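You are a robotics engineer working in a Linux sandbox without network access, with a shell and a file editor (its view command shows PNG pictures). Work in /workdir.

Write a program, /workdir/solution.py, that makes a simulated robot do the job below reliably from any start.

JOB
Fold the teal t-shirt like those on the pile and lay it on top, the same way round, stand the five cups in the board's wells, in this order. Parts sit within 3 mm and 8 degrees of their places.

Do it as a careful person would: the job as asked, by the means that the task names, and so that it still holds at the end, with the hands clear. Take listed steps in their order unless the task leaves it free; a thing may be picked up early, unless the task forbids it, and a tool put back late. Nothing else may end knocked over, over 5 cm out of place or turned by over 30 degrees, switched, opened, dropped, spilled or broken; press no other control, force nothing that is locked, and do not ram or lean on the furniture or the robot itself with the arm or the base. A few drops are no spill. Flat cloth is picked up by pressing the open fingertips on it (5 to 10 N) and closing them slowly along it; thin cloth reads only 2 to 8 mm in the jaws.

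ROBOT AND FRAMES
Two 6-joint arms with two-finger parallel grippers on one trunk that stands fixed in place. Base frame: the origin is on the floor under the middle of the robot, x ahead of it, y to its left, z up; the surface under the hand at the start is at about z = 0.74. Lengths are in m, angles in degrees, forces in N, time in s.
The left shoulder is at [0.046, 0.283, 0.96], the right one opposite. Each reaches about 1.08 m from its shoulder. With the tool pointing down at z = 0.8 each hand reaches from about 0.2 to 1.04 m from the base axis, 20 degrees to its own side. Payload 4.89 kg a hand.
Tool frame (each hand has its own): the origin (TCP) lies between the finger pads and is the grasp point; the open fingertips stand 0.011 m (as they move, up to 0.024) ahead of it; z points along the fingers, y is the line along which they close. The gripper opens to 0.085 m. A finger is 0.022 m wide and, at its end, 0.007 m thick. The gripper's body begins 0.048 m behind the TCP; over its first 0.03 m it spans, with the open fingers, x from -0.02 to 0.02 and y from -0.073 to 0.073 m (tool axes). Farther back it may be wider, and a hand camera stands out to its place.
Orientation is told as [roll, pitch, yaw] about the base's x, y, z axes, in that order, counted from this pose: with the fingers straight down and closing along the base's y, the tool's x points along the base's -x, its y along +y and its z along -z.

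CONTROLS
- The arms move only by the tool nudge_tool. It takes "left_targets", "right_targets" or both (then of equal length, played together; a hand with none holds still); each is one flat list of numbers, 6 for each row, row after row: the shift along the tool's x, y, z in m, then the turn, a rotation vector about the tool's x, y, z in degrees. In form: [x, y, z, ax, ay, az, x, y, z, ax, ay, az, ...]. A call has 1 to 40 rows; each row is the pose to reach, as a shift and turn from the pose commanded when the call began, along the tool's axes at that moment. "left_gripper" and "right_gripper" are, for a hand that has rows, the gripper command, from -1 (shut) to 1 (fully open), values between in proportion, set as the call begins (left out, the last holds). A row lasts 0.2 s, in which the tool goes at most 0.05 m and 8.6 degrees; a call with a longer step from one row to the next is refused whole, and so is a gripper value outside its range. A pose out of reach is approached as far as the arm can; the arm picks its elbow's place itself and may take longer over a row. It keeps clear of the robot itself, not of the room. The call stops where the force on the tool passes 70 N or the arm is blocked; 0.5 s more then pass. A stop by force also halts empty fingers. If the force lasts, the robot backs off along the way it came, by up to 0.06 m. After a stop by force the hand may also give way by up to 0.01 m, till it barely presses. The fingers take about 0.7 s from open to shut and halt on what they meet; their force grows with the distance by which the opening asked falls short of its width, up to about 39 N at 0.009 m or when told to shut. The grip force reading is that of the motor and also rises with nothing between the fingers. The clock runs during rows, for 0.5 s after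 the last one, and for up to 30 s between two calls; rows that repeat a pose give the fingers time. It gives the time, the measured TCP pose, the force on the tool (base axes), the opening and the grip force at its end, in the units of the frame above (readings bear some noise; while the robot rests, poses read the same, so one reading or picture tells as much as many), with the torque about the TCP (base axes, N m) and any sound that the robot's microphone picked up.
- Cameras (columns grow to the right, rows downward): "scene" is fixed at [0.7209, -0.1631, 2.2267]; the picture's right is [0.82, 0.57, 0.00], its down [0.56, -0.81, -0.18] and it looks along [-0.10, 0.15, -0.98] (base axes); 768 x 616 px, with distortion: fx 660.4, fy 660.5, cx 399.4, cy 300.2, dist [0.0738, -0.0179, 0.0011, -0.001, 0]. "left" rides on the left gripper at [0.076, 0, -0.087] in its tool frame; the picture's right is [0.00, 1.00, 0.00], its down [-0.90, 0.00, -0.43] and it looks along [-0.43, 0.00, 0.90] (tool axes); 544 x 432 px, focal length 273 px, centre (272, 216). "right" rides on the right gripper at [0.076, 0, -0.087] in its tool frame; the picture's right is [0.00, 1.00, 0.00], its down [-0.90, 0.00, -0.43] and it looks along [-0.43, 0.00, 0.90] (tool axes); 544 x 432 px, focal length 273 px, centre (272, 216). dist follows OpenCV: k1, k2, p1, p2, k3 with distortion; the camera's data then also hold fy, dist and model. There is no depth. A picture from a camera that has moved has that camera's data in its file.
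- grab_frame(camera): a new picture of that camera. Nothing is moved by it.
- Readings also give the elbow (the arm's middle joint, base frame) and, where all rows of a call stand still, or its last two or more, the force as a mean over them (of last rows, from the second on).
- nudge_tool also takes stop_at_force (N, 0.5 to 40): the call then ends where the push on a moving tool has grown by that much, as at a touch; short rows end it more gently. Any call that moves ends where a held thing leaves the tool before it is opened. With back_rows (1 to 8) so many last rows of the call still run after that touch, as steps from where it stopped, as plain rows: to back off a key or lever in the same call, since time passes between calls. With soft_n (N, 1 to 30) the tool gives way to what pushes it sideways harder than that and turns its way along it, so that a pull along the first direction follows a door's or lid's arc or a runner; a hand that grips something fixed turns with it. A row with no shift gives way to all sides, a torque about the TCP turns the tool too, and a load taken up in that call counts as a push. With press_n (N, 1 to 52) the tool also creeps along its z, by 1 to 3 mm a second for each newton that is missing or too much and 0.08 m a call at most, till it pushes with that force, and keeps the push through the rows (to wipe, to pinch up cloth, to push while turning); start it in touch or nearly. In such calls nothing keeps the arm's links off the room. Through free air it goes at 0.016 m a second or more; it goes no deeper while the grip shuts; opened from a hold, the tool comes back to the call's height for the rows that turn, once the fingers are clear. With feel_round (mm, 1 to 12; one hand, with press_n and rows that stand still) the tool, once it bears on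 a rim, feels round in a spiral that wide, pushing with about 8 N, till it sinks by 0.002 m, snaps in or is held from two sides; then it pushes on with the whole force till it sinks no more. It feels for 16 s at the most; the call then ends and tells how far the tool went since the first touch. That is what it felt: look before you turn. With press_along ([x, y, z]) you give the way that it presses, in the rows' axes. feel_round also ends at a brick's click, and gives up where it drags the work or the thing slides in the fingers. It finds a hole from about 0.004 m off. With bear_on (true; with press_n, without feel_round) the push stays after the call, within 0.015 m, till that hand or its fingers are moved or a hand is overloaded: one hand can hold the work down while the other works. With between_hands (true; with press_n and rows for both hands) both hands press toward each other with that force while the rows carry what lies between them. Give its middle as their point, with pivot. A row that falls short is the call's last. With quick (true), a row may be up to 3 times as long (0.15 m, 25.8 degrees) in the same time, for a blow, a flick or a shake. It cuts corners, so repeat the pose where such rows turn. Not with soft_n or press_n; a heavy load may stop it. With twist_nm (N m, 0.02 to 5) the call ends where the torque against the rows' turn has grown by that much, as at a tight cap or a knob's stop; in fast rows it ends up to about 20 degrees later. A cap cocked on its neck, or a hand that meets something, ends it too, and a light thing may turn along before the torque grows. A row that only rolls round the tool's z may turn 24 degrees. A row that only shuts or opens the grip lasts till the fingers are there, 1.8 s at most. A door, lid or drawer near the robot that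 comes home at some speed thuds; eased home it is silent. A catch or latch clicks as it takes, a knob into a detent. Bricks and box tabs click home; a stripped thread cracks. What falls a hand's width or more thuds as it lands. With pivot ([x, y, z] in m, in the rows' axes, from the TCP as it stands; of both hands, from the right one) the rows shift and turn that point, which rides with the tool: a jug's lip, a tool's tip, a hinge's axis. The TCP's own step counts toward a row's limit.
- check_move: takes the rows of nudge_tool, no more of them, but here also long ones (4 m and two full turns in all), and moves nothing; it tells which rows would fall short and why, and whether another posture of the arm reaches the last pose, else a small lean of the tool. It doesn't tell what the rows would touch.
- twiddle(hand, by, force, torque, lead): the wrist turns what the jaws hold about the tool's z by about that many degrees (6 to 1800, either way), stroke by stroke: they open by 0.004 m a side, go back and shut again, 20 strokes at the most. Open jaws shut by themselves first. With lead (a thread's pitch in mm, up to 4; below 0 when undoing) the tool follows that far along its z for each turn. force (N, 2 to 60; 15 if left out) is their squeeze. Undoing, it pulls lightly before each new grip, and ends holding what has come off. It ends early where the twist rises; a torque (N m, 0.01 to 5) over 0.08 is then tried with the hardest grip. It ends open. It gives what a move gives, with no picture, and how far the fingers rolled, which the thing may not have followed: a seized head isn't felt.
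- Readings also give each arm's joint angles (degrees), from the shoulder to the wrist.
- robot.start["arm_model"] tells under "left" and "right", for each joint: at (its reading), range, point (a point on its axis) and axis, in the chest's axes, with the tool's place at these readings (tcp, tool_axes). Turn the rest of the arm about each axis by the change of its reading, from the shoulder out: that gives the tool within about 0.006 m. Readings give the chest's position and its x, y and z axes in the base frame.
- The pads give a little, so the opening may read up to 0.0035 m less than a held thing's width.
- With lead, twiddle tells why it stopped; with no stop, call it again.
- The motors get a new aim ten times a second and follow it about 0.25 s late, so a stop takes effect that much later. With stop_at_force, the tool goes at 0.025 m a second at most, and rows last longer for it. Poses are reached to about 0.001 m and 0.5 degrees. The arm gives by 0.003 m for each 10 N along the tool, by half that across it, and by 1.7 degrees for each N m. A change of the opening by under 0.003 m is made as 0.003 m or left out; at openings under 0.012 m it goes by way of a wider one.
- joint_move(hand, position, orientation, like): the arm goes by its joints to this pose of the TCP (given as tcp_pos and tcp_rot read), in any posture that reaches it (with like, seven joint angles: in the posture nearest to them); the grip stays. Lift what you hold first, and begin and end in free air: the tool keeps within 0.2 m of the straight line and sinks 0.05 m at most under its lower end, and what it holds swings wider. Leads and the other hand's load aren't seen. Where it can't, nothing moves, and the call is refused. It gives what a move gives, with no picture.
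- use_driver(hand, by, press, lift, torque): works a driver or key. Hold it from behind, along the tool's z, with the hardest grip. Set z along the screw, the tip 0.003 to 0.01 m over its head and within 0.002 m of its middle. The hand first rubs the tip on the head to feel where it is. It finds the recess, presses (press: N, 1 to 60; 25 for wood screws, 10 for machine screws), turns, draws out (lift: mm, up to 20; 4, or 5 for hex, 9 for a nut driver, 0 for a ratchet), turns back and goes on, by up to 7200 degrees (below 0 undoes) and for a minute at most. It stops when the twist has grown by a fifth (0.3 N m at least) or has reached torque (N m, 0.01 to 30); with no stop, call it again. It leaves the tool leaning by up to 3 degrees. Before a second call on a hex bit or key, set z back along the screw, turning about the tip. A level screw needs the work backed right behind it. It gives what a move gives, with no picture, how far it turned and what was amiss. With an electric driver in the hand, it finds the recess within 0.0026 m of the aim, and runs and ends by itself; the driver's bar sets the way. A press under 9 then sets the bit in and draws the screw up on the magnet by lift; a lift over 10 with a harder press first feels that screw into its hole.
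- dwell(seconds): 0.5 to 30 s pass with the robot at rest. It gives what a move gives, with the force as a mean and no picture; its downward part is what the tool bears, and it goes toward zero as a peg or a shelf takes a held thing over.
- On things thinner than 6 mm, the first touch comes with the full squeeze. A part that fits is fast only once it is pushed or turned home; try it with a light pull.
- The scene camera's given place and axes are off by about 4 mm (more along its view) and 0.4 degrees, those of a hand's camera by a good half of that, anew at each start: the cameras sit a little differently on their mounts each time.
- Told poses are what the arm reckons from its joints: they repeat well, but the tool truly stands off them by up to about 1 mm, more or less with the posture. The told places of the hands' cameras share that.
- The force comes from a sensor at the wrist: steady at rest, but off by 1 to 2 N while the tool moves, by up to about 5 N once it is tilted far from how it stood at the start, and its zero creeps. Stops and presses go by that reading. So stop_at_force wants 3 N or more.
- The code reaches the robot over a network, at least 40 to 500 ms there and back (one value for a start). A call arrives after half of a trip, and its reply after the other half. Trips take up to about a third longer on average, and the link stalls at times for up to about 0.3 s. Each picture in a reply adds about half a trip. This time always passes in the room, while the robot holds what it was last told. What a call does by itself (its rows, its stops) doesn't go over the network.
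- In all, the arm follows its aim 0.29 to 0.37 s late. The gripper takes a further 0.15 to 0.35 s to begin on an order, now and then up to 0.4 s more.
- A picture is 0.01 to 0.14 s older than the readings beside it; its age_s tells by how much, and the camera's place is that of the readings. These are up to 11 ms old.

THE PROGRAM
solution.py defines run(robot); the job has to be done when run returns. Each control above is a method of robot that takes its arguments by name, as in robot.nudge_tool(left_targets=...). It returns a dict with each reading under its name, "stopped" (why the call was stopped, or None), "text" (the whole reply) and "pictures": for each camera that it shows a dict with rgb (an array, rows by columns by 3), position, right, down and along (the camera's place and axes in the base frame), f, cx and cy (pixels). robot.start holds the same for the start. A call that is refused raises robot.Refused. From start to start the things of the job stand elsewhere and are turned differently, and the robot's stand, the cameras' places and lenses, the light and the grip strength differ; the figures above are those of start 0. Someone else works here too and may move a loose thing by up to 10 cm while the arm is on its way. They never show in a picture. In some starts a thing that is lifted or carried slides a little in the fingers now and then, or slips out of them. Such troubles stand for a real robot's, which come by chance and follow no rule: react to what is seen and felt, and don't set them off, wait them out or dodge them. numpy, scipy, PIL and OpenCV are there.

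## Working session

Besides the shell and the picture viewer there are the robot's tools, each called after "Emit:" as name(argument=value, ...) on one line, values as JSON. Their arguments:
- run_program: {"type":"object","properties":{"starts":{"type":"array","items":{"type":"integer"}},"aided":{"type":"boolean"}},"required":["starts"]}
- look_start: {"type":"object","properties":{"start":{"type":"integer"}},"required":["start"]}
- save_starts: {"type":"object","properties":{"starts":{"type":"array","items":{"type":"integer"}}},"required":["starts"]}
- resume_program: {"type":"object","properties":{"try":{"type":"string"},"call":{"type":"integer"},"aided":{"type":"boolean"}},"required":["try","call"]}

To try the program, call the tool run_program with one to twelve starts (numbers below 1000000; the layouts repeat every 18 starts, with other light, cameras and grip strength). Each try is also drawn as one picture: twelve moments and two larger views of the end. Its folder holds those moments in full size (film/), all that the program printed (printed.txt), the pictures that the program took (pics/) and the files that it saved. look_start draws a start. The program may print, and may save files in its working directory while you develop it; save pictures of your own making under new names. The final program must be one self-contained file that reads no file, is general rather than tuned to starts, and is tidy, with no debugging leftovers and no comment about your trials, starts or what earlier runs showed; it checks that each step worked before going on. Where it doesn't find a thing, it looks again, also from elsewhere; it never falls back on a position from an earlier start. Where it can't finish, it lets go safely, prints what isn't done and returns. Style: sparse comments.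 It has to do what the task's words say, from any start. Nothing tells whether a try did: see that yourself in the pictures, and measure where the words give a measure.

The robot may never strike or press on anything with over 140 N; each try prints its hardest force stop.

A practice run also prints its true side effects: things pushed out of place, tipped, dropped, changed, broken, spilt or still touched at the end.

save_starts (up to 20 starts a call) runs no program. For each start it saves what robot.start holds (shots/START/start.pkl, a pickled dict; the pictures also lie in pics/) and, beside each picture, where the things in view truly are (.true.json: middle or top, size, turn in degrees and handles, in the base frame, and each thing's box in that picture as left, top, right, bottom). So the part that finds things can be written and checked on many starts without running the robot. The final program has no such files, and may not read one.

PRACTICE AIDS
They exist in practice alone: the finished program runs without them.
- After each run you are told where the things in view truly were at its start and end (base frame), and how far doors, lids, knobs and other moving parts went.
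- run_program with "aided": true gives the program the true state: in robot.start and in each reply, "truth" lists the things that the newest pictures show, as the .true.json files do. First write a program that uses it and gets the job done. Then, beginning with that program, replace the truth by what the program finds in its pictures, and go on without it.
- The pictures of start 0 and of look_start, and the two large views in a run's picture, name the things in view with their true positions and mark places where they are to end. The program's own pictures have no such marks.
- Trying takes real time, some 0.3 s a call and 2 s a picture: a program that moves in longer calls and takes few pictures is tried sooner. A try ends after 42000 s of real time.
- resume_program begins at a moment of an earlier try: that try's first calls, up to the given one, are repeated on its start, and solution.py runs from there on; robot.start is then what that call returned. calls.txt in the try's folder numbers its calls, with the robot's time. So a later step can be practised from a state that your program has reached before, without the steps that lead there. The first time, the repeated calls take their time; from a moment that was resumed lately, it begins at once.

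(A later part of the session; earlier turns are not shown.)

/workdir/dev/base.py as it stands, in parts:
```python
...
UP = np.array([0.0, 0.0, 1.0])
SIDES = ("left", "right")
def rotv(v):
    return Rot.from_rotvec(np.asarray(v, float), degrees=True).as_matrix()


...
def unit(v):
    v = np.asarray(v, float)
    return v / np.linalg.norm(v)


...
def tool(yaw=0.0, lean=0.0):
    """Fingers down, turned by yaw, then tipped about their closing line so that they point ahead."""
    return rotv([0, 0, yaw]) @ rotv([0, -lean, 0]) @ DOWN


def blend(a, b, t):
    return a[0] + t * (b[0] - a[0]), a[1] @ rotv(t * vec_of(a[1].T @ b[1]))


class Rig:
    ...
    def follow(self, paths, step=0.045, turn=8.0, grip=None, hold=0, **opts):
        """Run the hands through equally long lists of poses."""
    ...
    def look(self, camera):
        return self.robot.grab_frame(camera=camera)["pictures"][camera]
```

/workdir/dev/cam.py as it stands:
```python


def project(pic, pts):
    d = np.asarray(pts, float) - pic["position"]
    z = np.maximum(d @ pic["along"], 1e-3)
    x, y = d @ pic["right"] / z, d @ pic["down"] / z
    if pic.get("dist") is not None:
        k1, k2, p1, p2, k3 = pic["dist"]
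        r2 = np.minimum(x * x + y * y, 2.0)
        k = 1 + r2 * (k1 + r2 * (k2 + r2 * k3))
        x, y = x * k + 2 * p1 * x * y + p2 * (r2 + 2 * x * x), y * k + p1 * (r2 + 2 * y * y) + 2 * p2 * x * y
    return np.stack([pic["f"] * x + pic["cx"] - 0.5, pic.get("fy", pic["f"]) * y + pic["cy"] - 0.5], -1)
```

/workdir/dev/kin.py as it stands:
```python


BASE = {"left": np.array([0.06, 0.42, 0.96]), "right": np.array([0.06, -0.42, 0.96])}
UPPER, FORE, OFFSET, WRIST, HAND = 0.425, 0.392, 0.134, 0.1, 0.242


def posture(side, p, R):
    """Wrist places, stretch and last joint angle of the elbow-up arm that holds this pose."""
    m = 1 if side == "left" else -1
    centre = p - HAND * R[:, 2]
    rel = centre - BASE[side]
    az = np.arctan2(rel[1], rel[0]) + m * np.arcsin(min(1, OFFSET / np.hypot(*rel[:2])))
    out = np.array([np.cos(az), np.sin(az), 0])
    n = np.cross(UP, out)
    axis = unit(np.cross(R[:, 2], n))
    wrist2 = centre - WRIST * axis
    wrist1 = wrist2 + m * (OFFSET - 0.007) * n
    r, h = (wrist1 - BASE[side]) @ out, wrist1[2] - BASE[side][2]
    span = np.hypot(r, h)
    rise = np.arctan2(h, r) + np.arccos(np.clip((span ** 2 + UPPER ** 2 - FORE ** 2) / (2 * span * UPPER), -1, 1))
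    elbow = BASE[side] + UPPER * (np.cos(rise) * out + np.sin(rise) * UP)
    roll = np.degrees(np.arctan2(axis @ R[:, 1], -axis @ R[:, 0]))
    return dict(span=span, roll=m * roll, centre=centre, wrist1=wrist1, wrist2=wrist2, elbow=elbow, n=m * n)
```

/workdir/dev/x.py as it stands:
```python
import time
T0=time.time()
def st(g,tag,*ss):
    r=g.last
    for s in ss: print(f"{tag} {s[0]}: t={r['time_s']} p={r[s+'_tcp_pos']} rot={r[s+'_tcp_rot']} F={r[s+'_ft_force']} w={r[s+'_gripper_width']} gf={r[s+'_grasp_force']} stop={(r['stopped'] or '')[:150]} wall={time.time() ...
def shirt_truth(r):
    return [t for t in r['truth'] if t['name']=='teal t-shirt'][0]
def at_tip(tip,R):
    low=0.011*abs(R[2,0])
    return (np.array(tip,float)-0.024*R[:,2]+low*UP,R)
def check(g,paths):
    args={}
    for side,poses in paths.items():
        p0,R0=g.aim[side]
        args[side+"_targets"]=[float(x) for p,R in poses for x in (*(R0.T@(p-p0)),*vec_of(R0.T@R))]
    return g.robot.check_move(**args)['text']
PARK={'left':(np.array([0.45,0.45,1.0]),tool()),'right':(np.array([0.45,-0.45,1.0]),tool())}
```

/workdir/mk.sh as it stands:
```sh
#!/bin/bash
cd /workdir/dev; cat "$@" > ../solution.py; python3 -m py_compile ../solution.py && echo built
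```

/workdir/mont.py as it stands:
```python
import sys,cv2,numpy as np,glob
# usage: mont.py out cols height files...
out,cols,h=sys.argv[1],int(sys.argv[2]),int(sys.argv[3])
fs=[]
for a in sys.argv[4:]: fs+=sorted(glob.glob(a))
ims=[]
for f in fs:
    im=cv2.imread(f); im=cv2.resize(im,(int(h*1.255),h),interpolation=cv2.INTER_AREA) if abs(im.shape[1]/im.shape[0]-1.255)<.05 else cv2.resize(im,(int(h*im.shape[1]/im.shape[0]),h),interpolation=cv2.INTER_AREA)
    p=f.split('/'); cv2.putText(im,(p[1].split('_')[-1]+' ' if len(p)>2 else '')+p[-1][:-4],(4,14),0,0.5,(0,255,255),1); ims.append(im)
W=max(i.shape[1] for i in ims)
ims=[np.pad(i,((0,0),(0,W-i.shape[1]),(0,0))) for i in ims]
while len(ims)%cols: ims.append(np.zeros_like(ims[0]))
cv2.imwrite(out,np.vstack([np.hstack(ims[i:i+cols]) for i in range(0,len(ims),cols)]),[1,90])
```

Emit:
run_program(starts=[1,5,17], aided=true)

```text
start 1: the program ran to its end; ended at 33 s after 23 calls; force stops 0; side effects: none; picture: runs/004_start1/film.png
truly, at the start (base frame, m): teal t-shirt middle [0.684, 0.0, 0.742], its own corners (two of the hem, then the upper outer ends) [[0.916, 0.166, 0.742], [0.915, -0.167, 0.742], [0.569, -0.253, 0.743], [0.569, 0.252, 0.743]], the middle of its top edge [0.481, 0.0, 0.742], 100% lying open; prize board middle [0.714, 0.39, 0.75], turned -142.0 degrees; prize cup middle [0.494, -0.275, 0.771], turned -141.0 degrees; prize cup middle [0.628, -0.385, 0.771], turned 145.0 degrees; prize cup middle [0.54, -0.357, 0.771], turned -99.0 degrees; prize cup middle [0.583, -0.543, 0.771], turned -109.0 degrees; prize cup middle [0.547, -0.48, 0.771], turned -103.0 degrees; folded teal t-shirt middle [0.807, -0.363, 0.771], turned -77.0 degrees; folded teal t-shirt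 middle [0.803, -0.37, 0.75], turned -79.0 degrees
truly, at the end (base frame, m): teal t-shirt middle [0.692, 0.0, 0.744], its own corners (two of the hem, then the upper outer ends) [[0.89, 0.113, 0.748], [0.919, -0.149, 0.742], [0.578, -0.242, 0.742], [0.627, 0.236, 0.742]], the middle of its top edge [0.491, 0.011, 0.742], 89% lying open; prize board middle [0.714, 0.39, 0.75], turned -142.0 degrees; prize cup middle [0.494, -0.275, 0.771], turned -141.0 degrees; prize cup middle [0.628, -0.385, 0.771], turned 145.0 degrees; prize cup middle [0.54, -0.357, 0.771], turned -99.0 degrees; prize cup middle [0.583, -0.543, 0.771], turned -109.0 degrees; prize cup middle [0.547, -0.48, 0.771], turned -103.0 degrees; folded teal t-shirt middle [0.807, -0.363, 0.771], turned -77.0 degrees; folded teal t-shirt middle [0.803, -0.37, 0.75], turned -79.0 degrees
near l: t=4.3 p=[0.7805, 0.1447, 0.7741] rot=[0.0, 0.1, 0.0] F=[0.6, 0.2, 0.8] w=0.0355 gf=0.2 stop= wall=11
press l: t=5.2 p=[0.7811, 0.1451, 0.7658] rot=[-0.1, 0.0, 0.0] F=[-0.1, 0.1, 3.1] w=0.0355 gf=0.6 stop= wall=25
shut l: t=7.8 p=[0.7809, 0.145, 0.7669] rot=[-0.1, -0.3, 0.0] F=[0.5, 0.1, 6.4] w=0.0032 gf=42.1 stop= wall=92
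mid l: t=9.5 p=[0.7804, 0.095, 0.8093] rot=[0.1, 0.2, 0.0] F=[0.5, 0.9, 0.1] w=0.0032 gf=42.9 stop= wall=131
end l: t=11.4 p=[0.7803, 0.0449, 0.775] rot=[0.1, 0.2, 0.0] F=[0.6, 0.5, 1.8] w=0.0032 gf=42.5 stop= wall=173
near l: t=20.9 p=[0.5802, 0.2097, 0.7726] rot=[0.2, 0.3, 0.0] F=[-0.1, -0.1, 1.3] w=0.0352 gf=0.2 stop= wall=241
press l: t=21.8 p=[0.5806, 0.21, 0.7648] rot=[0.1, 0.3, 0.0] F=[-0.2, 0.1, 3.2] w=0.0352 gf=0.3 stop= wall=252
shut l: t=23.3 p=[0.5806, 0.2099, 0.7657] rot=[0.0, 0.1, 0.0] F=[-0.5, -0.2, 5.8] w=0.0 gf=30.8 stop= wall=283
mid l: t=25.1 p=[0.5816, 0.0945, 0.8596] rot=[0.3, 0.3, 0.0] F=[0.0, 0.1, -0.1] w=0.0 gf=30.3 stop= wall=299
end l: t=27.0 p=[0.5807, -0.0202, 0.7753] rot=[0.2, 0.4, 0.0] F=[0.7, 0.0, 0.5] w=0.0 gf=29.9 stop= wall=302

start 5: the program ran to its end; ended at 26 s after 15 calls; force stops 0; side effects: none; picture: runs/004_start5/film.png
truly, at the start (base frame, m): teal t-shirt middle [0.684, 0.05, 0.742], its own corners (two of the hem, then the upper outer ends) [[0.916, 0.216, 0.742], [0.915, -0.117, 0.742], [0.569, -0.203, 0.743], [0.569, 0.302, 0.743]], the middle of its top edge [0.481, 0.05, 0.742], 100% lying open; prize board middle [0.749, 0.432, 0.75], turned -172.0 degrees; prize cup middle [0.672, -0.459, 0.771], turned -148.0 degrees; prize cup middle [0.494, -0.184, 0.771], turned -74.0 degrees; prize cup middle [0.643, -0.239, 0.771], turned 59.0 degrees; prize cup middle [0.578, -0.373, 0.771], turned -13.0 degrees; prize cup middle [0.55, -0.438, 0.771], turned 40.0 degrees
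truly, at the end (base frame, m): teal t-shirt middle [0.687, 0.018, 0.745], its own corners (two of the hem, then the upper outer ends) [[0.911, 0.058, 0.758], [0.92, -0.099, 0.742], [0.579, -0.192, 0.742], [0.574, 0.059, 0.749]], the middle of its top edge [0.486, 0.059, 0.742], 72% lying open; prize board middle [0.749, 0.432, 0.75], turned -172.0 degrees; prize cup middle [0.672, -0.459, 0.771], turned -148.0 degrees; prize cup middle [0.494, -0.184, 0.771], turned -74.0 degrees; prize cup middle [0.643, -0.239, 0.771], turned 59.0 degrees; prize cup middle [0.578, -0.373, 0.771], turned -13.0 degrees; prize cup middle [0.55, -0.438, 0.771], turned 40.0 degrees
every row is in reach
near l: t=3.4 p=[0.8709, 0.195, 0.7763] rot=[0.0, -24.7, 0.1] F=[-0.7, -0.2, -1.0] w=0.0355 gf=0.1 stop= wall=11
near r: t=3.4 p=[0.5695, 0.2525, 0.7763] rot=[0.0, -35.0, 34.8] F=[0.8, -0.3, 1.0] w=0.0355 gf=0.0 stop= wall=11
press l: t=4.4 p=[0.871, 0.1951, 0.7677] rot=[0.0, -24.8, 0.1] F=[-0.1, -0.8, -0.3] w=0.0355 gf=0.0 stop= wall=25
shut l: t=7.5 p=[0.8713, 0.1953, 0.7677] rot=[0.3, -25.2, 0.1] F=[-0.3, 1.8, 7.6] w=0.0032 gf=33.6 stop= wall=89
press r: t=8.5 p=[0.5693, 0.2523, 0.7695] rot=[0.0, -35.1, 34.7] F=[1.0, -0.5, 1.2] w=0.0355 gf=0.2 stop= wall=114
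shut r: t=14.3 p=[0.5694, 0.2527, 0.7678] rot=[-0.1, -35.1, 34.9] F=[0.7, -1.2, 6.4] w=0.0029 gf=15.4 stop= wall=263
mid l: t=16.2 p=[0.8706, 0.1451, 0.8117] rot=[-0.2, -25.0, -0.3] F=[-0.5, -0.5, -0.9] w=0.0032 gf=33.6 stop= wall=309
mid r: t=16.2 p=[0.5706, 0.1364, 0.8599] rot=[0.3, -35.1, 35.0] F=[1.5, -0.7, 0.8] w=0.0024 gf=14.3 stop= wall=309
end l: t=18.3 p=[0.8699, 0.0947, 0.777] rot=[-0.2, -25.0, -0.3] F=[-0.9, -0.6, 0.0] w=0.0032 gf=33.9 stop= wall=350
end r: t=18.3 p=[0.5706, 0.0213, 0.7769] rot=[0.2, -35.2, 35.1] F=[1.4, -0.1, 1.9] w=0.0024 gf=14.8 stop= wall=350

start 17: the program ran to its end; ended at 34 s after 23 calls; force stops 0; side effects: none; picture: runs/004_start17/film.png
truly, at the start (base frame, m): teal t-shirt middle [0.679, -0.026, 0.742], its own corners (two of the hem, then the upper outer ends) [[0.911, 0.139, 0.742], [0.91, -0.194, 0.742], [0.563, -0.278, 0.743], [0.565, 0.227, 0.743]], the middle of its top edge [0.476, -0.025, 0.742], 100% lying open; prize board middle [0.585, 0.278, 0.75], turned -83.0 degrees; prize cup middle [0.613, -0.532, 0.771], turned 125.0 degrees; prize cup middle [0.616, -0.341, 0.771], turned 124.0 degrees; prize cup middle [0.515, -0.282, 0.771], turned -70.0 degrees; prize cup middle [0.482, -0.542, 0.771], turned -41.0 degrees; prize cup middle [0.507, -0.446, 0.771], turned -126.0 degrees; folded teal t-shirt middle [0.81, -0.391, 0.771], turned -81.0 degrees; folded teal t-shirt middle [0.805, -0.398, 0.75], turned -84.0 degrees
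truly, at the end (base frame, m): teal t-shirt middle [0.675, -0.047, 0.745], its own corners (two of the hem, then the upper outer ends) [[0.859, 0.006, 0.749], [0.902, -0.183, 0.742], [0.556, -0.262, 0.742], [0.562, 0.024, 0.754]], the middle of its top edge [0.476, -0.007, 0.742], 76% lying open; prize board middle [0.585, 0.278, 0.75], turned -83.0 degrees; prize cup middle [0.613, -0.532, 0.771], turned 125.0 degrees; prize cup middle [0.616, -0.341, 0.771], turned 124.0 degrees; prize cup middle [0.515, -0.282, 0.771], turned -70.0 degrees; prize cup middle [0.482, -0.542, 0.771], turned -41.0 degrees; prize cup middle [0.507, -0.446, 0.771], turned -126.0 degrees; folded teal t-shirt middle [0.81, -0.391, 0.771], turned -81.0 degrees; folded teal t-shirt middle [0.805, -0.398, 0.75], turned -84.0 degrees
near l: t=3.8 p=[0.6056, 0.1646, 0.7736] rot=[0.0, 0.1, 0.0] F=[0.4, -0.1, 0.7] w=0.0352 gf=0.0 stop= wall=3
press l: t=4.7 p=[0.6058, 0.1647, 0.7661] rot=[0.0, 0.1, 0.0] F=[0.1, 0.3, 1.1] w=0.0352 gf=0.4 stop= wall=22
shut l: t=6.5 p=[0.6064, 0.1643, 0.7665] rot=[0.0, 0.0, 0.0] F=[1.1, 0.4, 7.1] w=0.0032 gf=29.7 stop= wall=66
mid l: t=8.3 p=[0.6049, 0.0706, 0.8441] rot=[0.0, 0.1, 0.0] F=[0.6, 0.5, -0.2] w=0.0032 gf=29.9 stop= wall=109
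end l: t=10.2 p=[0.6058, -0.0244, 0.7753] rot=[0.0, 0.1, 0.0] F=[0.5, 0.1, 0.7] w=0.0032 gf=29.3 stop= wall=155
near l: t=20.3 p=[0.847, 0.1202, 0.774] rot=[-0.1, -19.7, 0.3] F=[0.9, -0.5, 1.5] w=0.0352 gf=0.0 stop= wall=229
press l: t=21.3 p=[0.8469, 0.1203, 0.7665] rot=[-0.2, -19.8, 0.3] F=[0.6, -0.6, 2.1] w=0.0352 gf=0.3 stop= wall=239
shut l: t=23.2 p=[0.847, 0.1204, 0.767] rot=[-0.3, -19.9, 0.3] F=[0.1, -0.7, 6.3] w=0.0021 gf=29.7 stop= wall=277
mid l: t=25.0 p=[0.8469, 0.0699, 0.8121] rot=[0.3, -20.2, -0.3] F=[0.6, -0.6, 0.6] w=0.0021 gf=29.8 stop= wall=316
end l: t=26.9 p=[0.8473, 0.0204, 0.7768] rot=[0.2, -20.2, -0.3] F=[0.3, -0.2, 1.6] w=0.0021 gf=29.4 stop= wall=348
```

```bash
cd /workdir; ls runs; for d in $(ls -d runs/* | tail -3); do echo $d; cut -c1-330 $d/printed.txt; ls $d/pics | grep png | tr '\n' ' '; done
```

```text
002_start10
003_start1
004_start1
004_start17
004_start5
runs/004_start1
near l: t=4.3 p=[0.7805, 0.1447, 0.7741] rot=[0.0, 0.1, 0.0] F=[0.6, 0.2, 0.8] w=0.0355 gf=0.2 stop= wall=11
press l: t=5.2 p=[0.7811, 0.1451, 0.7658] rot=[-0.1, 0.0, 0.0] F=[-0.1, 0.1, 3.1] w=0.0355 gf=0.6 stop= wall=25
shut l: t=7.8 p=[0.7809, 0.145, 0.7669] rot=[-0.1, -0.3, 0.0] F=[0.5, 0.1, 6.4] w=0.0032 gf=42.1 stop= wall=92
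mid l: t=9.5 p=[0.7804, 0.095, 0.8093] rot=[0.1, 0.2, 0.0] F=[0.5, 0.9, 0.1] w=0.0032 gf=42.9 stop= wall=131
end l: t=11.4 p=[0.7803, 0.0449, 0.775] rot=[0.1, 0.2, 0.0] F=[0.6, 0.5, 1.8] w=0.0032 gf=42.5 stop= wall=173
near l: t=20.9 p=[0.5802, 0.2097, 0.7726] rot=[0.2, 0.3, 0.0] F=[-0.1, -0.1, 1.3] w=0.0352 gf=0.2 stop= wall=241
press l: t=21.8 p=[0.5806, 0.21, 0.7648] rot=[0.1, 0.3, 0.0] F=[-0.2, 0.1, 3.2] w=0.0352 gf=0.3 stop= wall=252
shut l: t=23.3 p=[0.5806, 0.2099, 0.7657] rot=[0.0, 0.1, 0.0] F=[-0.5, -0.2, 5.8] w=0.0 gf=30.8 stop= wall=283
mid l: t=25.1 p=[0.5816, 0.0945, 0.8596] rot=[0.3, 0.3, 0.0] F=[0.0, 0.1, -0.1] w=0.0 gf=30.3 stop= wall=299
end l: t=27.0 p=[0.5807, -0.0202, 0.7753] rot=[0.2, 0.4, 0.0] F=[0.7, 0.0, 0.5] w=0.0 gf=29.9 stop= wall=302
000_left.png 000_right.png 000_scene.png 007_scene.png 009_left.png 014_scene.png 020_scene.png 022_left.png 027_scene.png runs/004_start17
near l: t=3.8 p=[0.6056, 0.1646, 0.7736] rot=[0.0, 0.1, 0.0] F=[0.4, -0.1, 0.7] w=0.0352 gf=0.0 stop= wall=3
press l: t=4.7 p=[0.6058, 0.1647, 0.7661] rot=[0.0, 0.1, 0.0] F=[0.1, 0.3, 1.1] w=0.0352 gf=0.4 stop= wall=22
shut l: t=6.5 p=[0.6064, 0.1643, 0.7665] rot=[0.0, 0.0, 0.0] F=[1.1, 0.4, 7.1] w=0.0032 gf=29.7 stop= wall=66
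mid l: t=8.3 p=[0.6049, 0.0706, 0.8441] rot=[0.0, 0.1, 0.0] F=[0.6, 0.5, -0.2] w=0.0032 gf=29.9 stop= wall=109
end l: t=10.2 p=[0.6058, -0.0244, 0.7753] rot=[0.0, 0.1, 0.0] F=[0.5, 0.1, 0.7] w=0.0032 gf=29.3 stop= wall=155
near l: t=20.3 p=[0.847, 0.1202, 0.774] rot=[-0.1, -19.7, 0.3] F=[0.9, -0.5, 1.5] w=0.0352 gf=0.0 stop= wall=229
press l: t=21.3 p=[0.8469, 0.1203, 0.7665] rot=[-0.2, -19.8, 0.3] F=[0.6, -0.6, 2.1] w=0.0352 gf=0.3 stop= wall=239
shut l: t=23.2 p=[0.847, 0.1204, 0.767] rot=[-0.3, -19.9, 0.3] F=[0.1, -0.7, 6.3] w=0.0021 gf=29.7 stop= wall=277
mid l: t=25.0 p=[0.8469, 0.0699, 0.8121] rot=[0.3, -20.2, -0.3] F=[0.6, -0.6, 0.6] w=0.0021 gf=29.8 stop= wall=316
end l: t=26.9 p=[0.8473, 0.0204, 0.7768] rot=[0.2, -20.2, -0.3] F=[0.3, -0.2, 1.6] w=0.0021 gf=29.4 stop= wall=348
000_left.png 000_right.png 000_scene.png 007_scene.png 009_left.png 014_scene.png 020_scene.png 022_left.png 027_scene.png runs/004_start5
every row is in reach
near l: t=3.4 p=[0.8709, 0.195, 0.7763] rot=[0.0, -24.7, 0.1] F=[-0.7, -0.2, -1.0] w=0.0355 gf=0.1 stop= wall=11
near r: t=3.4 p=[0.5695, 0.2525, 0.7763] rot=[0.0, -35.0, 34.8] F=[0.8, -0.3, 1.0] w=0.0355 gf=0.0 stop= wall=11
press l: t=4.4 p=[0.871, 0.1951, 0.7677] rot=[0.0, -24.8, 0.1] F=[-0.1, -0.8, -0.3] w=0.0355 gf=0.0 stop= wall=25
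shut l: t=7.5 p=[0.8713, 0.1953, 0.7677] rot=[0.3, -25.2, 0.1] F=[-0.3, 1.8, 7.6] w=0.0032 gf=33.6 stop= wall=89
press r: t=8.5 p=[0.5693, 0.2523, 0.7695] rot=[0.0, -35.1, 34.7] F=[1.0, -0.5, 1.2] w=0.0355 gf=0.2 stop= wall=114
shut r: t=14.3 p=[0.5694, 0.2527, 0.7678] rot=[-0.1, -35.1, 34.9] F=[0.7, -1.2, 6.4] w=0.0029 gf=15.4 stop= wall=263
mid l: t=16.2 p=[0.8706, 0.1451, 0.8117] rot=[-0.2, -25.0, -0.3] F=[-0.5, -0.5, -0.9] w=0.0032 gf=33.6 stop= wall=309
mid r: t=16.2 p=[0.5706, 0.1364, 0.8599] rot=[0.3, -35.1, 35.0] F=[1.5, -0.7, 0.8] w=0.0024 gf=14.3 stop= wall=309
end l: t=18.3 p=[0.8699, 0.0947, 0.777] rot=[-0.2, -25.0, -0.3] F=[-0.9, -0.6, 0.0] w=0.0032 gf=33.9 stop= wall=350
end r: t=18.3 p=[0.5706, 0.0213, 0.7769] rot=[0.2, -35.2, 35.1] F=[1.4, -0.1, 1.9] w=0.0024 gf=14.8 stop= wall=350
000_left.png 000_right.png 000_scene.png 010_scene.png 012_left.png 013_right.png 018_scene.png 
```

```bash
cd /workdir; python3 top.py v/a.jpg 3 0.4 1.0 -0.3 0.32 850 runs/004_start1/pics/0{14,27}_scene.png runs/004_start5/pics/018_scene.png runs/004_start17/pics/0{14,27}_scene.png runs/004_start5/pics/010_scene.png; python3 mont.py v/b.jpg 3 350 'runs/004_start*/pics/0[012][1-9]_[lr]*.png'
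```

```text
(no output)
```

View /workdir/v/a.jpg

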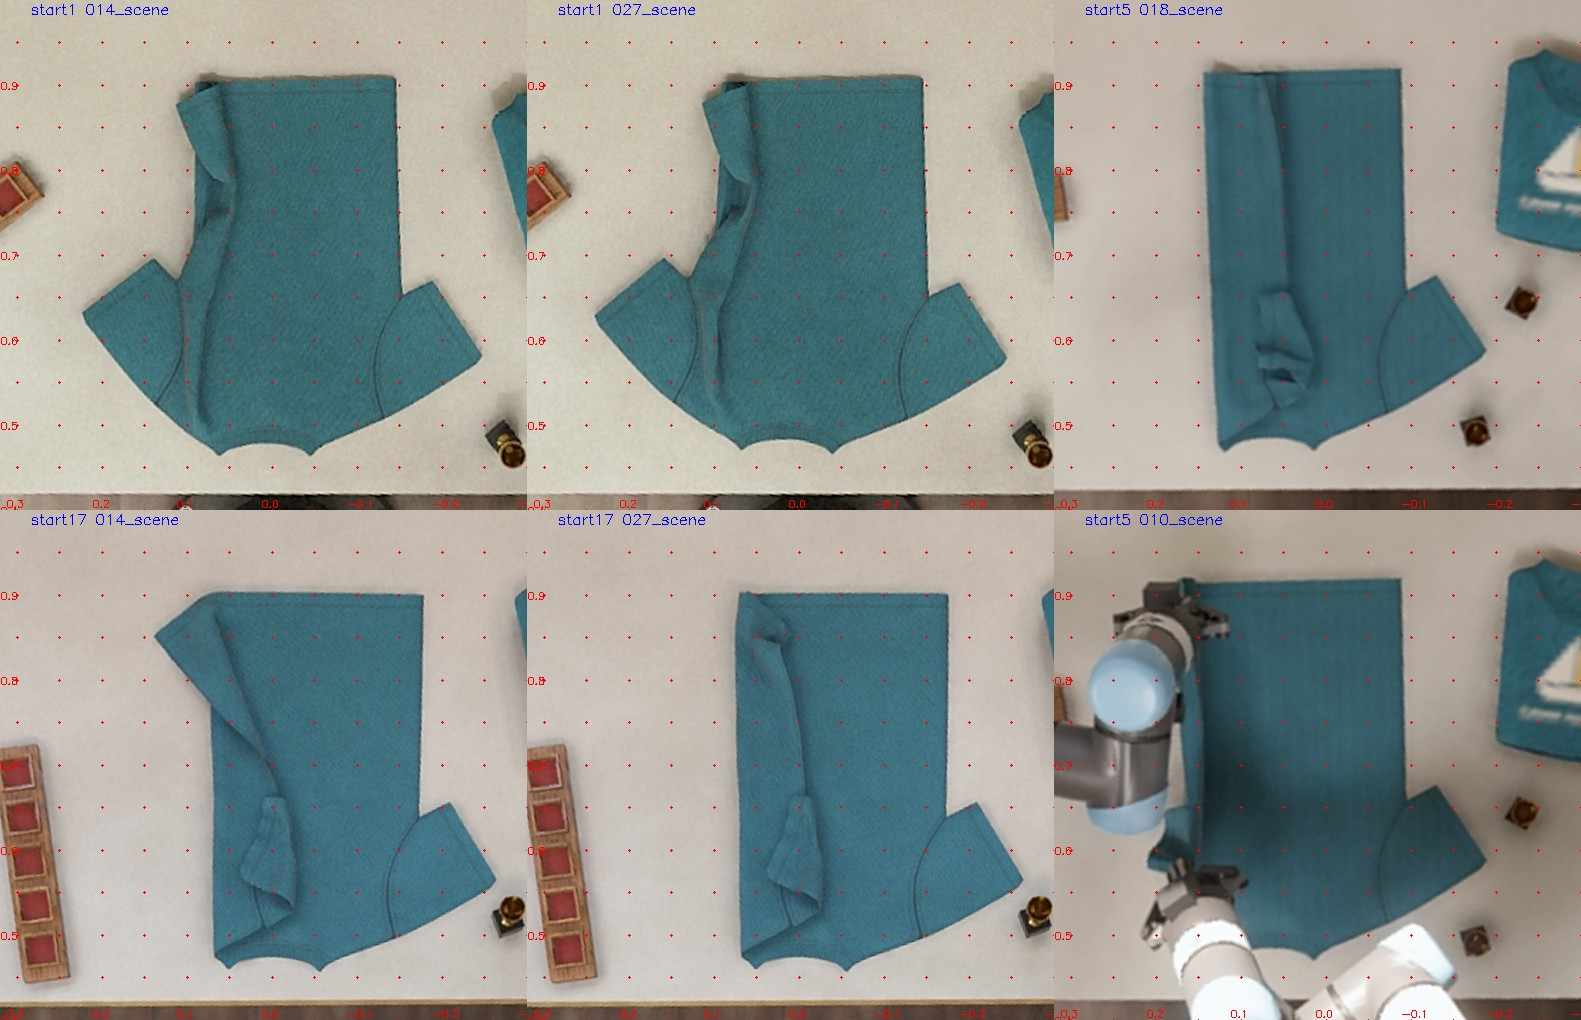

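View /workdir/v/b.jpg

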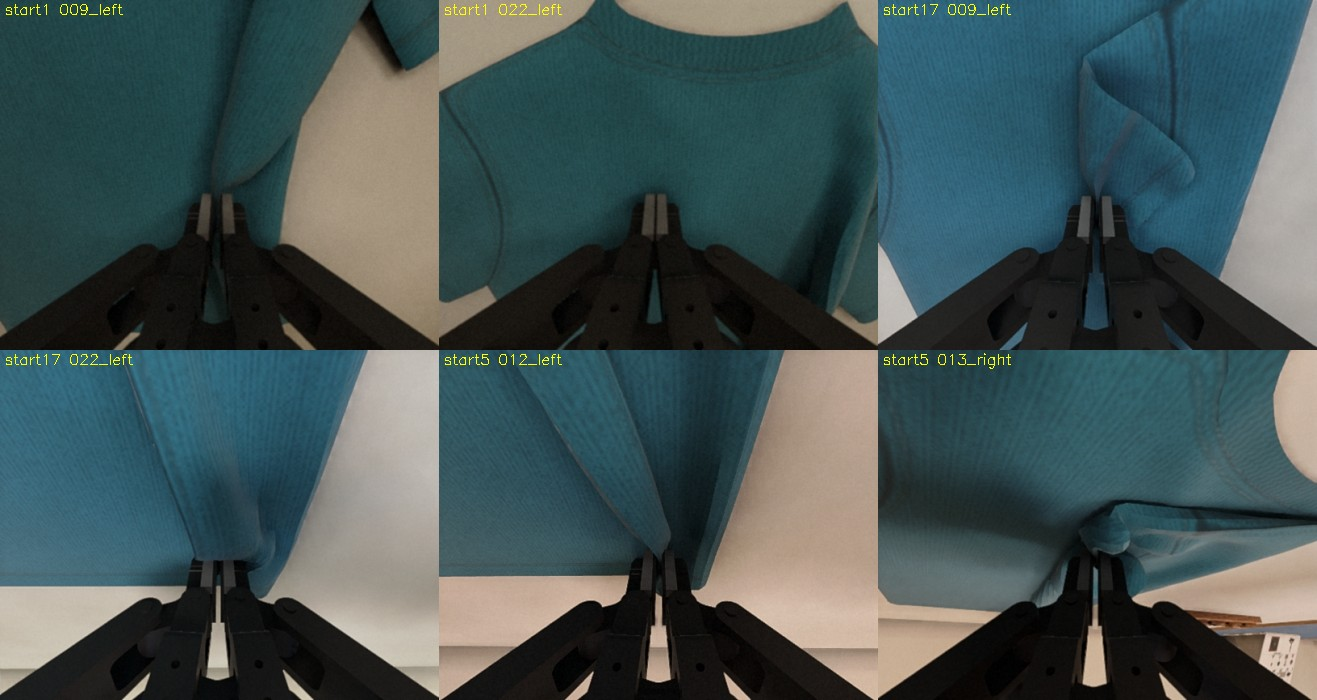

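```bash
cd /workdir/dev
cat > e3.py <<'EOF'
def log(*a): print(*a,file=LOG,flush=True)
def pinch(g,spots,w=0.028):
    g.follow({s:[at_tip(t+[0,0,0.05],R),at_tip(t+[0,0,0.008],R)] for s,(t,R) in spots.items()},grip={s:w for s in spots})
    al=[float(x) for x in unit(sum(-R[2] for t,R in spots.values()))]
    g.follow({s:[at_tip(t+[0,0,0.000],R)] for s,(t,R) in spots.items()},press_n=7,press_along=al); st(g,'press',*spots)
    g.follow({s:[g.aim[s]] for s in spots},press_n=7,press_along=al,grip={s:0.0 for s in spots}); st(g,'shut',*spots)
def arc(a,b,h,R0,R1,n=10,zend=0.012):
    out=[]
    for k in range(1,n+1):
        t=k/n; c=(1-np.cos(np.pi*t))/2
        out.append(at_tip(a+(b-a)*c+UP*(h*np.sin(np.pi*t)+zend*t),blend((a,R0),(a,R1),t)[1]))
    return out
def away(g):
    g.follow({s:[(g.aim[s][0]+[0,0,0.05],g.aim[s][1]),PARK[s]] for s in SIDES},step=0.14,turn=24,quick=True)
    r=g.robot.grab_frame(camera='scene'); t=shirt_truth(r); print({k:t[k] for k in ('own_corners','neck','top_z')}); return t
def side(g,m,N,tip,hemc,var):
    own,oth=('left','right') if m>0 else ('right','left')
    w=0.028; line=N[1]+m*(0.094+w/2-0.002)
    a={own:np.array([hemc[0]-0.03,hemc[1]-m*(0.003+w/2),0.742]),oth:np.array([tip[0]+0.004,tip[1]-m*(0.010+w/2),0.742])}
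    R0={own:tool(0,25),oth:tool(m*var['yaw0'],32)}
    R1={own:rotv([m*var['roll']*0.5,0,0])@tool(0,25),oth:rotv([m*var['roll'],0,0])@tool(m*var['yaw1'],25)}
    pinch(g,{s:(a[s],R0[s]) for s in a},w)
    paths={}
    for s in a:
        d=abs(a[s][1]-line); b=a[s]-[0,m*(2*d-0.008),0]
        paths[s]=arc(a[s],b,0.7*d,R0[s],R1[s])
    g.follow(paths); st(g,'end',*a)
    for s in a: g.look(s)
    g.follow({s:[g.aim[s]] for s in a},grip={s:0.02 for s in a},hold=1)
    if var['wipe']:
        g.follow({s:[(g.aim[s][0]+[0,-m*0.035,0.002],g.aim[s][1])] for s in a},step=0.012)
    return away(g)
def run(robot):
    g=Rig(robot)
    t=shirt_truth(robot.start)
    var=dict(yaw0=30,yaw1=-10,roll=30,wipe=True) if t['neck'][1]>0.02 else dict(yaw0=10,yaw1=0,roll=0,wipe=False)
    c=t['own_corners']
    t=side(g,1,t['neck'],c[3],c[0],var)
    c=t['own_corners']
    t=side(g,-1,t['neck'],c[2],c[1],var)
EOF
../mk.sh base.py kin.py x.py e3.py
```

```text
built
```

Emit:
run_program(starts=[1,5], aided=true)

```text
start 1: the program ran to its end; ended at 31 s after 18 calls; force stops 0; side effects: none; picture: runs/005_start1/film.png
truly, at the start (base frame, m): teal t-shirt middle [0.684, 0.0, 0.742], its own corners (two of the hem, then the upper outer ends) [[0.916, 0.166, 0.742], [0.915, -0.167, 0.742], [0.569, -0.253, 0.743], [0.569, 0.252, 0.743]], the middle of its top edge [0.481, 0.0, 0.742], 100% lying open; prize board middle [0.714, 0.39, 0.75], turned -142.0 degrees; prize cup middle [0.494, -0.275, 0.771], turned -141.0 degrees; prize cup middle [0.628, -0.385, 0.771], turned 145.0 degrees; prize cup middle [0.54, -0.357, 0.771], turned -99.0 degrees; prize cup middle [0.583, -0.543, 0.771], turned -109.0 degrees; prize cup middle [0.547, -0.48,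 0.771], turned -103.0 degrees; folded teal t-shirt middle [0.807, -0.363, 0.771], turned -77.0 degrees; folded teal t-shirt middle [0.803, -0.37, 0.75], turned -79.0 degrees
truly, at the end (base frame, m): teal t-shirt middle [0.691, 0.032, 0.746], its own corners (two of the hem, then the upper outer ends) [[0.919, 0.082, 0.754], [0.91, -0.024, 0.765], [0.562, 0.011, 0.76], [0.597, 0.246, 0.741]], the middle of its top edge [0.492, 0.01, 0.742], 70% lying open; prize board middle [0.714, 0.39, 0.75], turned -142.0 degrees; prize cup middle [0.494, -0.275, 0.771], turned -141.0 degrees; prize cup middle [0.628, -0.385, 0.771], turned 145.0 degrees; prize cup middle [0.54, -0.357, 0.771], turned -99.0 degrees; prize cup middle [0.583, -0.543, 0.771], turned -109.0 degrees; prize cup middle [0.547, -0.48, 0.771], turned -103.0 degrees; folded teal t-shirt middle [0.807, -0.363, 0.771], turned -77.0 degrees; folded teal t-shirt middle [0.803, -0.37, 0.75], turned -79.0 degrees
press l: t=4.1 p=[0.8761, 0.1492, 0.7687] rot=[0.2, -25.2, -0.3] F=[1.0, 0.3, 3.8] w=0.0275 gf=0.2 stop= wall=10
press r: t=4.1 p=[0.5609, 0.2266, 0.7669] rot=[0.0, -32.2, 10.1] F=[0.2, 1.1, 2.4] w=0.0284 gf=0.8 stop= wall=10
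shut l: t=9.8 p=[0.8759, 0.149, 0.7687] rot=[-0.3, -25.2, 0.0] F=[0.0, 1.2, 6.9] w=0.0032 gf=27.0 stop= wall=81
shut r: t=9.8 p=[0.5613, 0.2267, 0.7667] rot=[0.1, -32.3, 9.9] F=[1.8, -0.6, 6.7] w=0.0 gf=1.1 stop= wall=81
end l: t=12.6 p=[0.8749, 0.0708, 0.7766] rot=[0.3, -24.7, -0.3] F=[1.1, 0.5, 2.3] w=0.0027 gf=27.1 stop= wall=129
end r: t=12.6 p=[0.5627, -0.0085, 0.7758] rot=[-0.1, -24.9, 0.1] F=[0.8, 0.7, -0.3] w=0.0 gf=0.1 stop= wall=129
{'own_corners': [[0.913, 0.074, 0.754], [0.916, -0.15, 0.742], [0.567, -0.236, 0.742], [0.602, 0.249, 0.742]], 'neck': [0.487, 0.019, 0.742], 'top_z': 0.765}
press r: t=22.1 p=[0.8765, -0.1323, 0.7665] rot=[0.2, -25.2, -0.2] F=[1.5, 1.3, 10.3] w=0.0281 gf=0.6 stop= wall=203
press l: t=22.1 p=[0.5585, -0.2107, 0.7679] rot=[0.3, -32.0, -9.9] F=[0.6, 0.8, 9.3] w=0.0281 gf=1.2 stop= wall=203
shut r: t=24.4 p=[0.876, -0.132, 0.7673] rot=[-0.2, -25.1, 0.0] F=[-0.2, 2.4, 7.6] w=0.0027 gf=42.0 stop= wall=247
shut l: t=24.4 p=[0.5589, -0.2098, 0.7683] rot=[0.6, -31.7, -10.0] F=[0.9, 2.0, 7.1] w=0.0012 gf=42.9 stop= wall=247
end r: t=27.2 p=[0.8749, -0.0491, 0.7759] rot=[-0.1, -24.7, 0.0] F=[0.5, 0.7, 0.1] w=0.0027 gf=43.3 stop= wall=333
end l: t=27.2 p=[0.562, 0.0303, 0.7774] rot=[-0.4, -25.0, 0.2] F=[1.1, 0.2, 2.7] w=0.0009 gf=43.0 stop= wall=333
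{'own_corners': [[0.919, 0.082, 0.754], [0.91, -0.024, 0.765], [0.562, 0.011, 0.76], [0.597, 0.246, 0.741]], 'neck': [0.492, 0.01, 0.742], 'top_z': 0.768}

start 5: the program ran to its end; ended at 33 s after 20 calls; force stops 0; side effects: none; picture: runs/005_start5/film.png
truly, at the start (base frame, m): teal t-shirt middle [0.684, 0.05, 0.742], its own corners (two of the hem, then the upper outer ends) [[0.916, 0.216, 0.742], [0.915, -0.117, 0.742], [0.569, -0.203, 0.743], [0.569, 0.302, 0.743]], the middle of its top edge [0.481, 0.05, 0.742], 100% lying open; prize board middle [0.749, 0.432, 0.75], turned -172.0 degrees; prize cup middle [0.672, -0.459, 0.771], turned -148.0 degrees; prize cup middle [0.494, -0.184, 0.771], turned -74.0 degrees; prize cup middle [0.643, -0.239, 0.771], turned 59.0 degrees; prize cup middle [0.578, -0.373, 0.771], turned -13.0 degrees; prize cup middle [0.55, -0.438, 0.771], turned 40.0 degrees
truly, at the end (base frame, m): teal t-shirt middle [0.683, 0.063, 0.747], its own corners (two of the hem, then the upper outer ends) [[0.912, 0.082, 0.758], [0.901, -0.019, 0.764], [0.588, 0.081, 0.765], [0.589, 0.047, 0.757]], the middle of its top edge [0.484, 0.089, 0.742], 56% lying open; prize board middle [0.749, 0.432, 0.75], turned -172.0 degrees; prize cup middle [0.672, -0.459, 0.771], turned -148.0 degrees; prize cup middle [0.491, -0.182, 0.771], turned -73.0 degrees; prize cup middle [0.643, -0.239, 0.771], turned 59.0 degrees; prize cup middle [0.578, -0.373, 0.771], turned -13.0 degrees; prize cup middle [0.55, -0.438, 0.771], turned 40.0 degrees
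press l: t=4.3 p=[0.8763, 0.1991, 0.7681] rot=[-0.1, -25.0, 0.1] F=[-0.3, -0.8, 4.2] w=0.0285 gf=0.2 stop= wall=10
press r: t=4.3 p=[0.5622, 0.2718, 0.7681] rot=[-0.2, -32.0, 29.9] F=[0.6, -0.6, 2.0] w=0.0285 gf=0.3 stop= wall=10
shut l: t=7.5 p=[0.8761, 0.1984, 0.7687] rot=[-0.3, -25.5, 0.1] F=[0.4, -1.5, 6.9] w=0.0032 gf=33.8 stop= wall=52
shut r: t=7.5 p=[0.5622, 0.2714, 0.7679] rot=[-0.3, -32.2, 29.9] F=[1.0, -1.1, 6.9] w=0.0024 gf=33.7 stop= wall=52
end l: t=10.3 p=[0.8751, 0.1162, 0.7745] rot=[16.8, -23.6, -6.9] F=[-0.2, 0.0, 0.2] w=0.0032 gf=34.1 stop= wall=92
end r: t=10.3 p=[0.5636, 0.0326, 0.7731] rot=[31.2, -16.4, -21.2] F=[2.1, -0.5, 1.0] w=0.0024 gf=33.4 stop= wall=92
{'own_corners': [[0.91, 0.102, 0.759], [0.916, -0.102, 0.742], [0.57, -0.19, 0.742], [0.592, 0.027, 0.759]], 'neck': [0.483, 0.054, 0.742], 'top_z': 0.764}
press r: t=21.6 p=[0.8776, -0.0824, 0.7674] rot=[0.3, -24.9, 0.0] F=[-0.6, -0.3, 10.1] w=0.0288 gf=1.2 stop= wall=185
press l: t=21.6 p=[0.5626, -0.1588, 0.7675] rot=[0.3, -31.9, -29.9] F=[-0.8, 0.2, 12.6] w=0.0285 gf=1.4 stop= wall=185
shut r: t=24.0 p=[0.8774, -0.0827, 0.7685] rot=[0.1, -24.9, 0.2] F=[-0.4, 1.4, 7.2] w=0.0032 gf=26.2 stop= wall=240
shut l: t=24.0 p=[0.563, -0.1587, 0.7681] rot=[0.2, -31.7, -30.1] F=[-0.1, 1.6, 6.9] w=0.0029 gf=33.5 stop= wall=240
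end r: t=26.9 p=[0.8761, -0.0222, 0.7762] rot=[-16.4, -24.0, 6.9] F=[-0.8, 1.2, 1.9] w=0.0032 gf=26.1 stop= wall=313
end l: t=26.9 p=[0.563, 0.0631, 0.7735] rot=[-30.7, -16.4, 21.2] F=[0.6, -1.0, 0.6] w=0.0024 gf=33.9 stop= wall=313
{'own_corners': [[0.912, 0.082, 0.758], [0.901, -0.019, 0.764], [0.588, 0.081, 0.765], [0.589, 0.047, 0.757]], 'neck': [0.484, 0.089, 0.742], 'top_z': 0.773}
```

```bash
cd /workdir; ls runs/005*/pics/*.png | tr '\n' ' '; python3 top.py v/a.jpg 3 0.4 1.0 -0.3 0.32 850 'runs/005*/pics/*_scene.png'
```

```text
runs/005_start1/pics/000_left.png runs/005_start1/pics/000_right.png runs/005_start1/pics/000_scene.png runs/005_start1/pics/006_left.png runs/005_start1/pics/007_right.png runs/005_start1/pics/011_scene.png runs/005_start1/pics/018_right.png runs/005_start1/pics/019_left.png runs/005_start1/pics/022_scene.png runs/005_start5/pics/000_left.png runs/005_start5/pics/000_right.png runs/005_start5/pics/000_scene.png runs/005_start5/pics/006_left.png runs/005_start5/pics/007_right.png runs/005_start5/pics/012_scene.png runs/005_start5/pics/019_right.png runs/005_start5/pics/020_left.png runs/005_start5/pics/025_scene.png 
```

View /workdir/v/a.jpg

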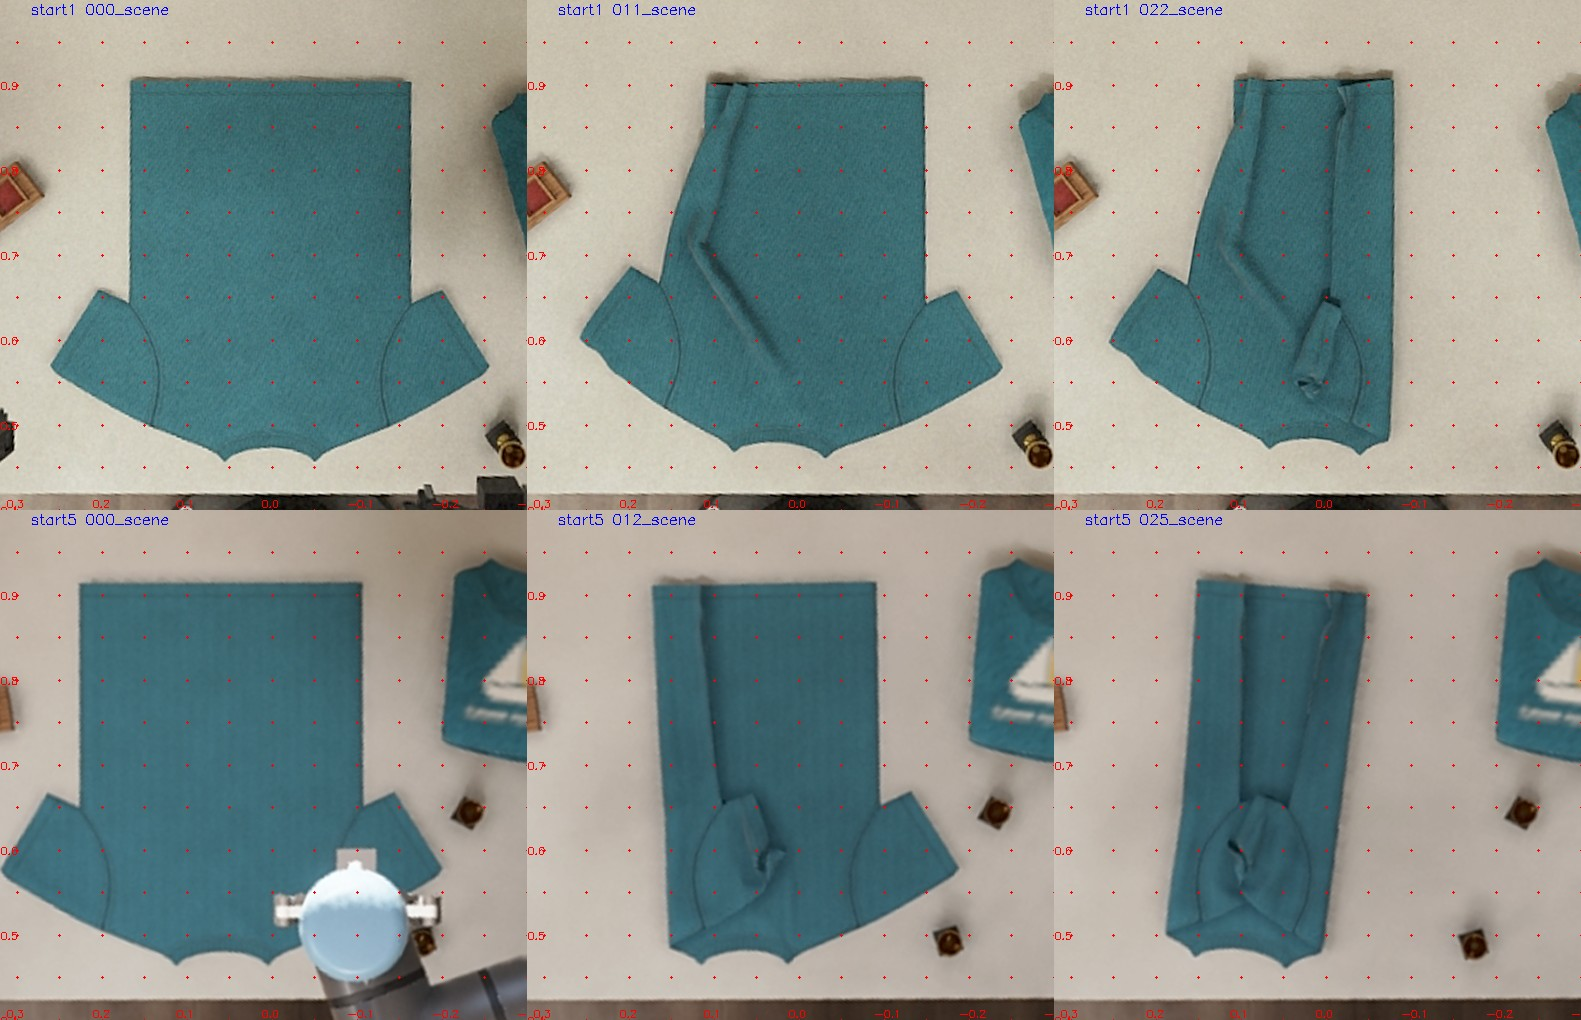

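```bash
cd /workdir; python3 mont.py v/b.jpg 3 350 runs/005_start5/pics/0{06_left,07_right,19_right,20_left}.png runs/005_start1/pics/0{18_right,19_left}.png
```

```text
(no output)
```

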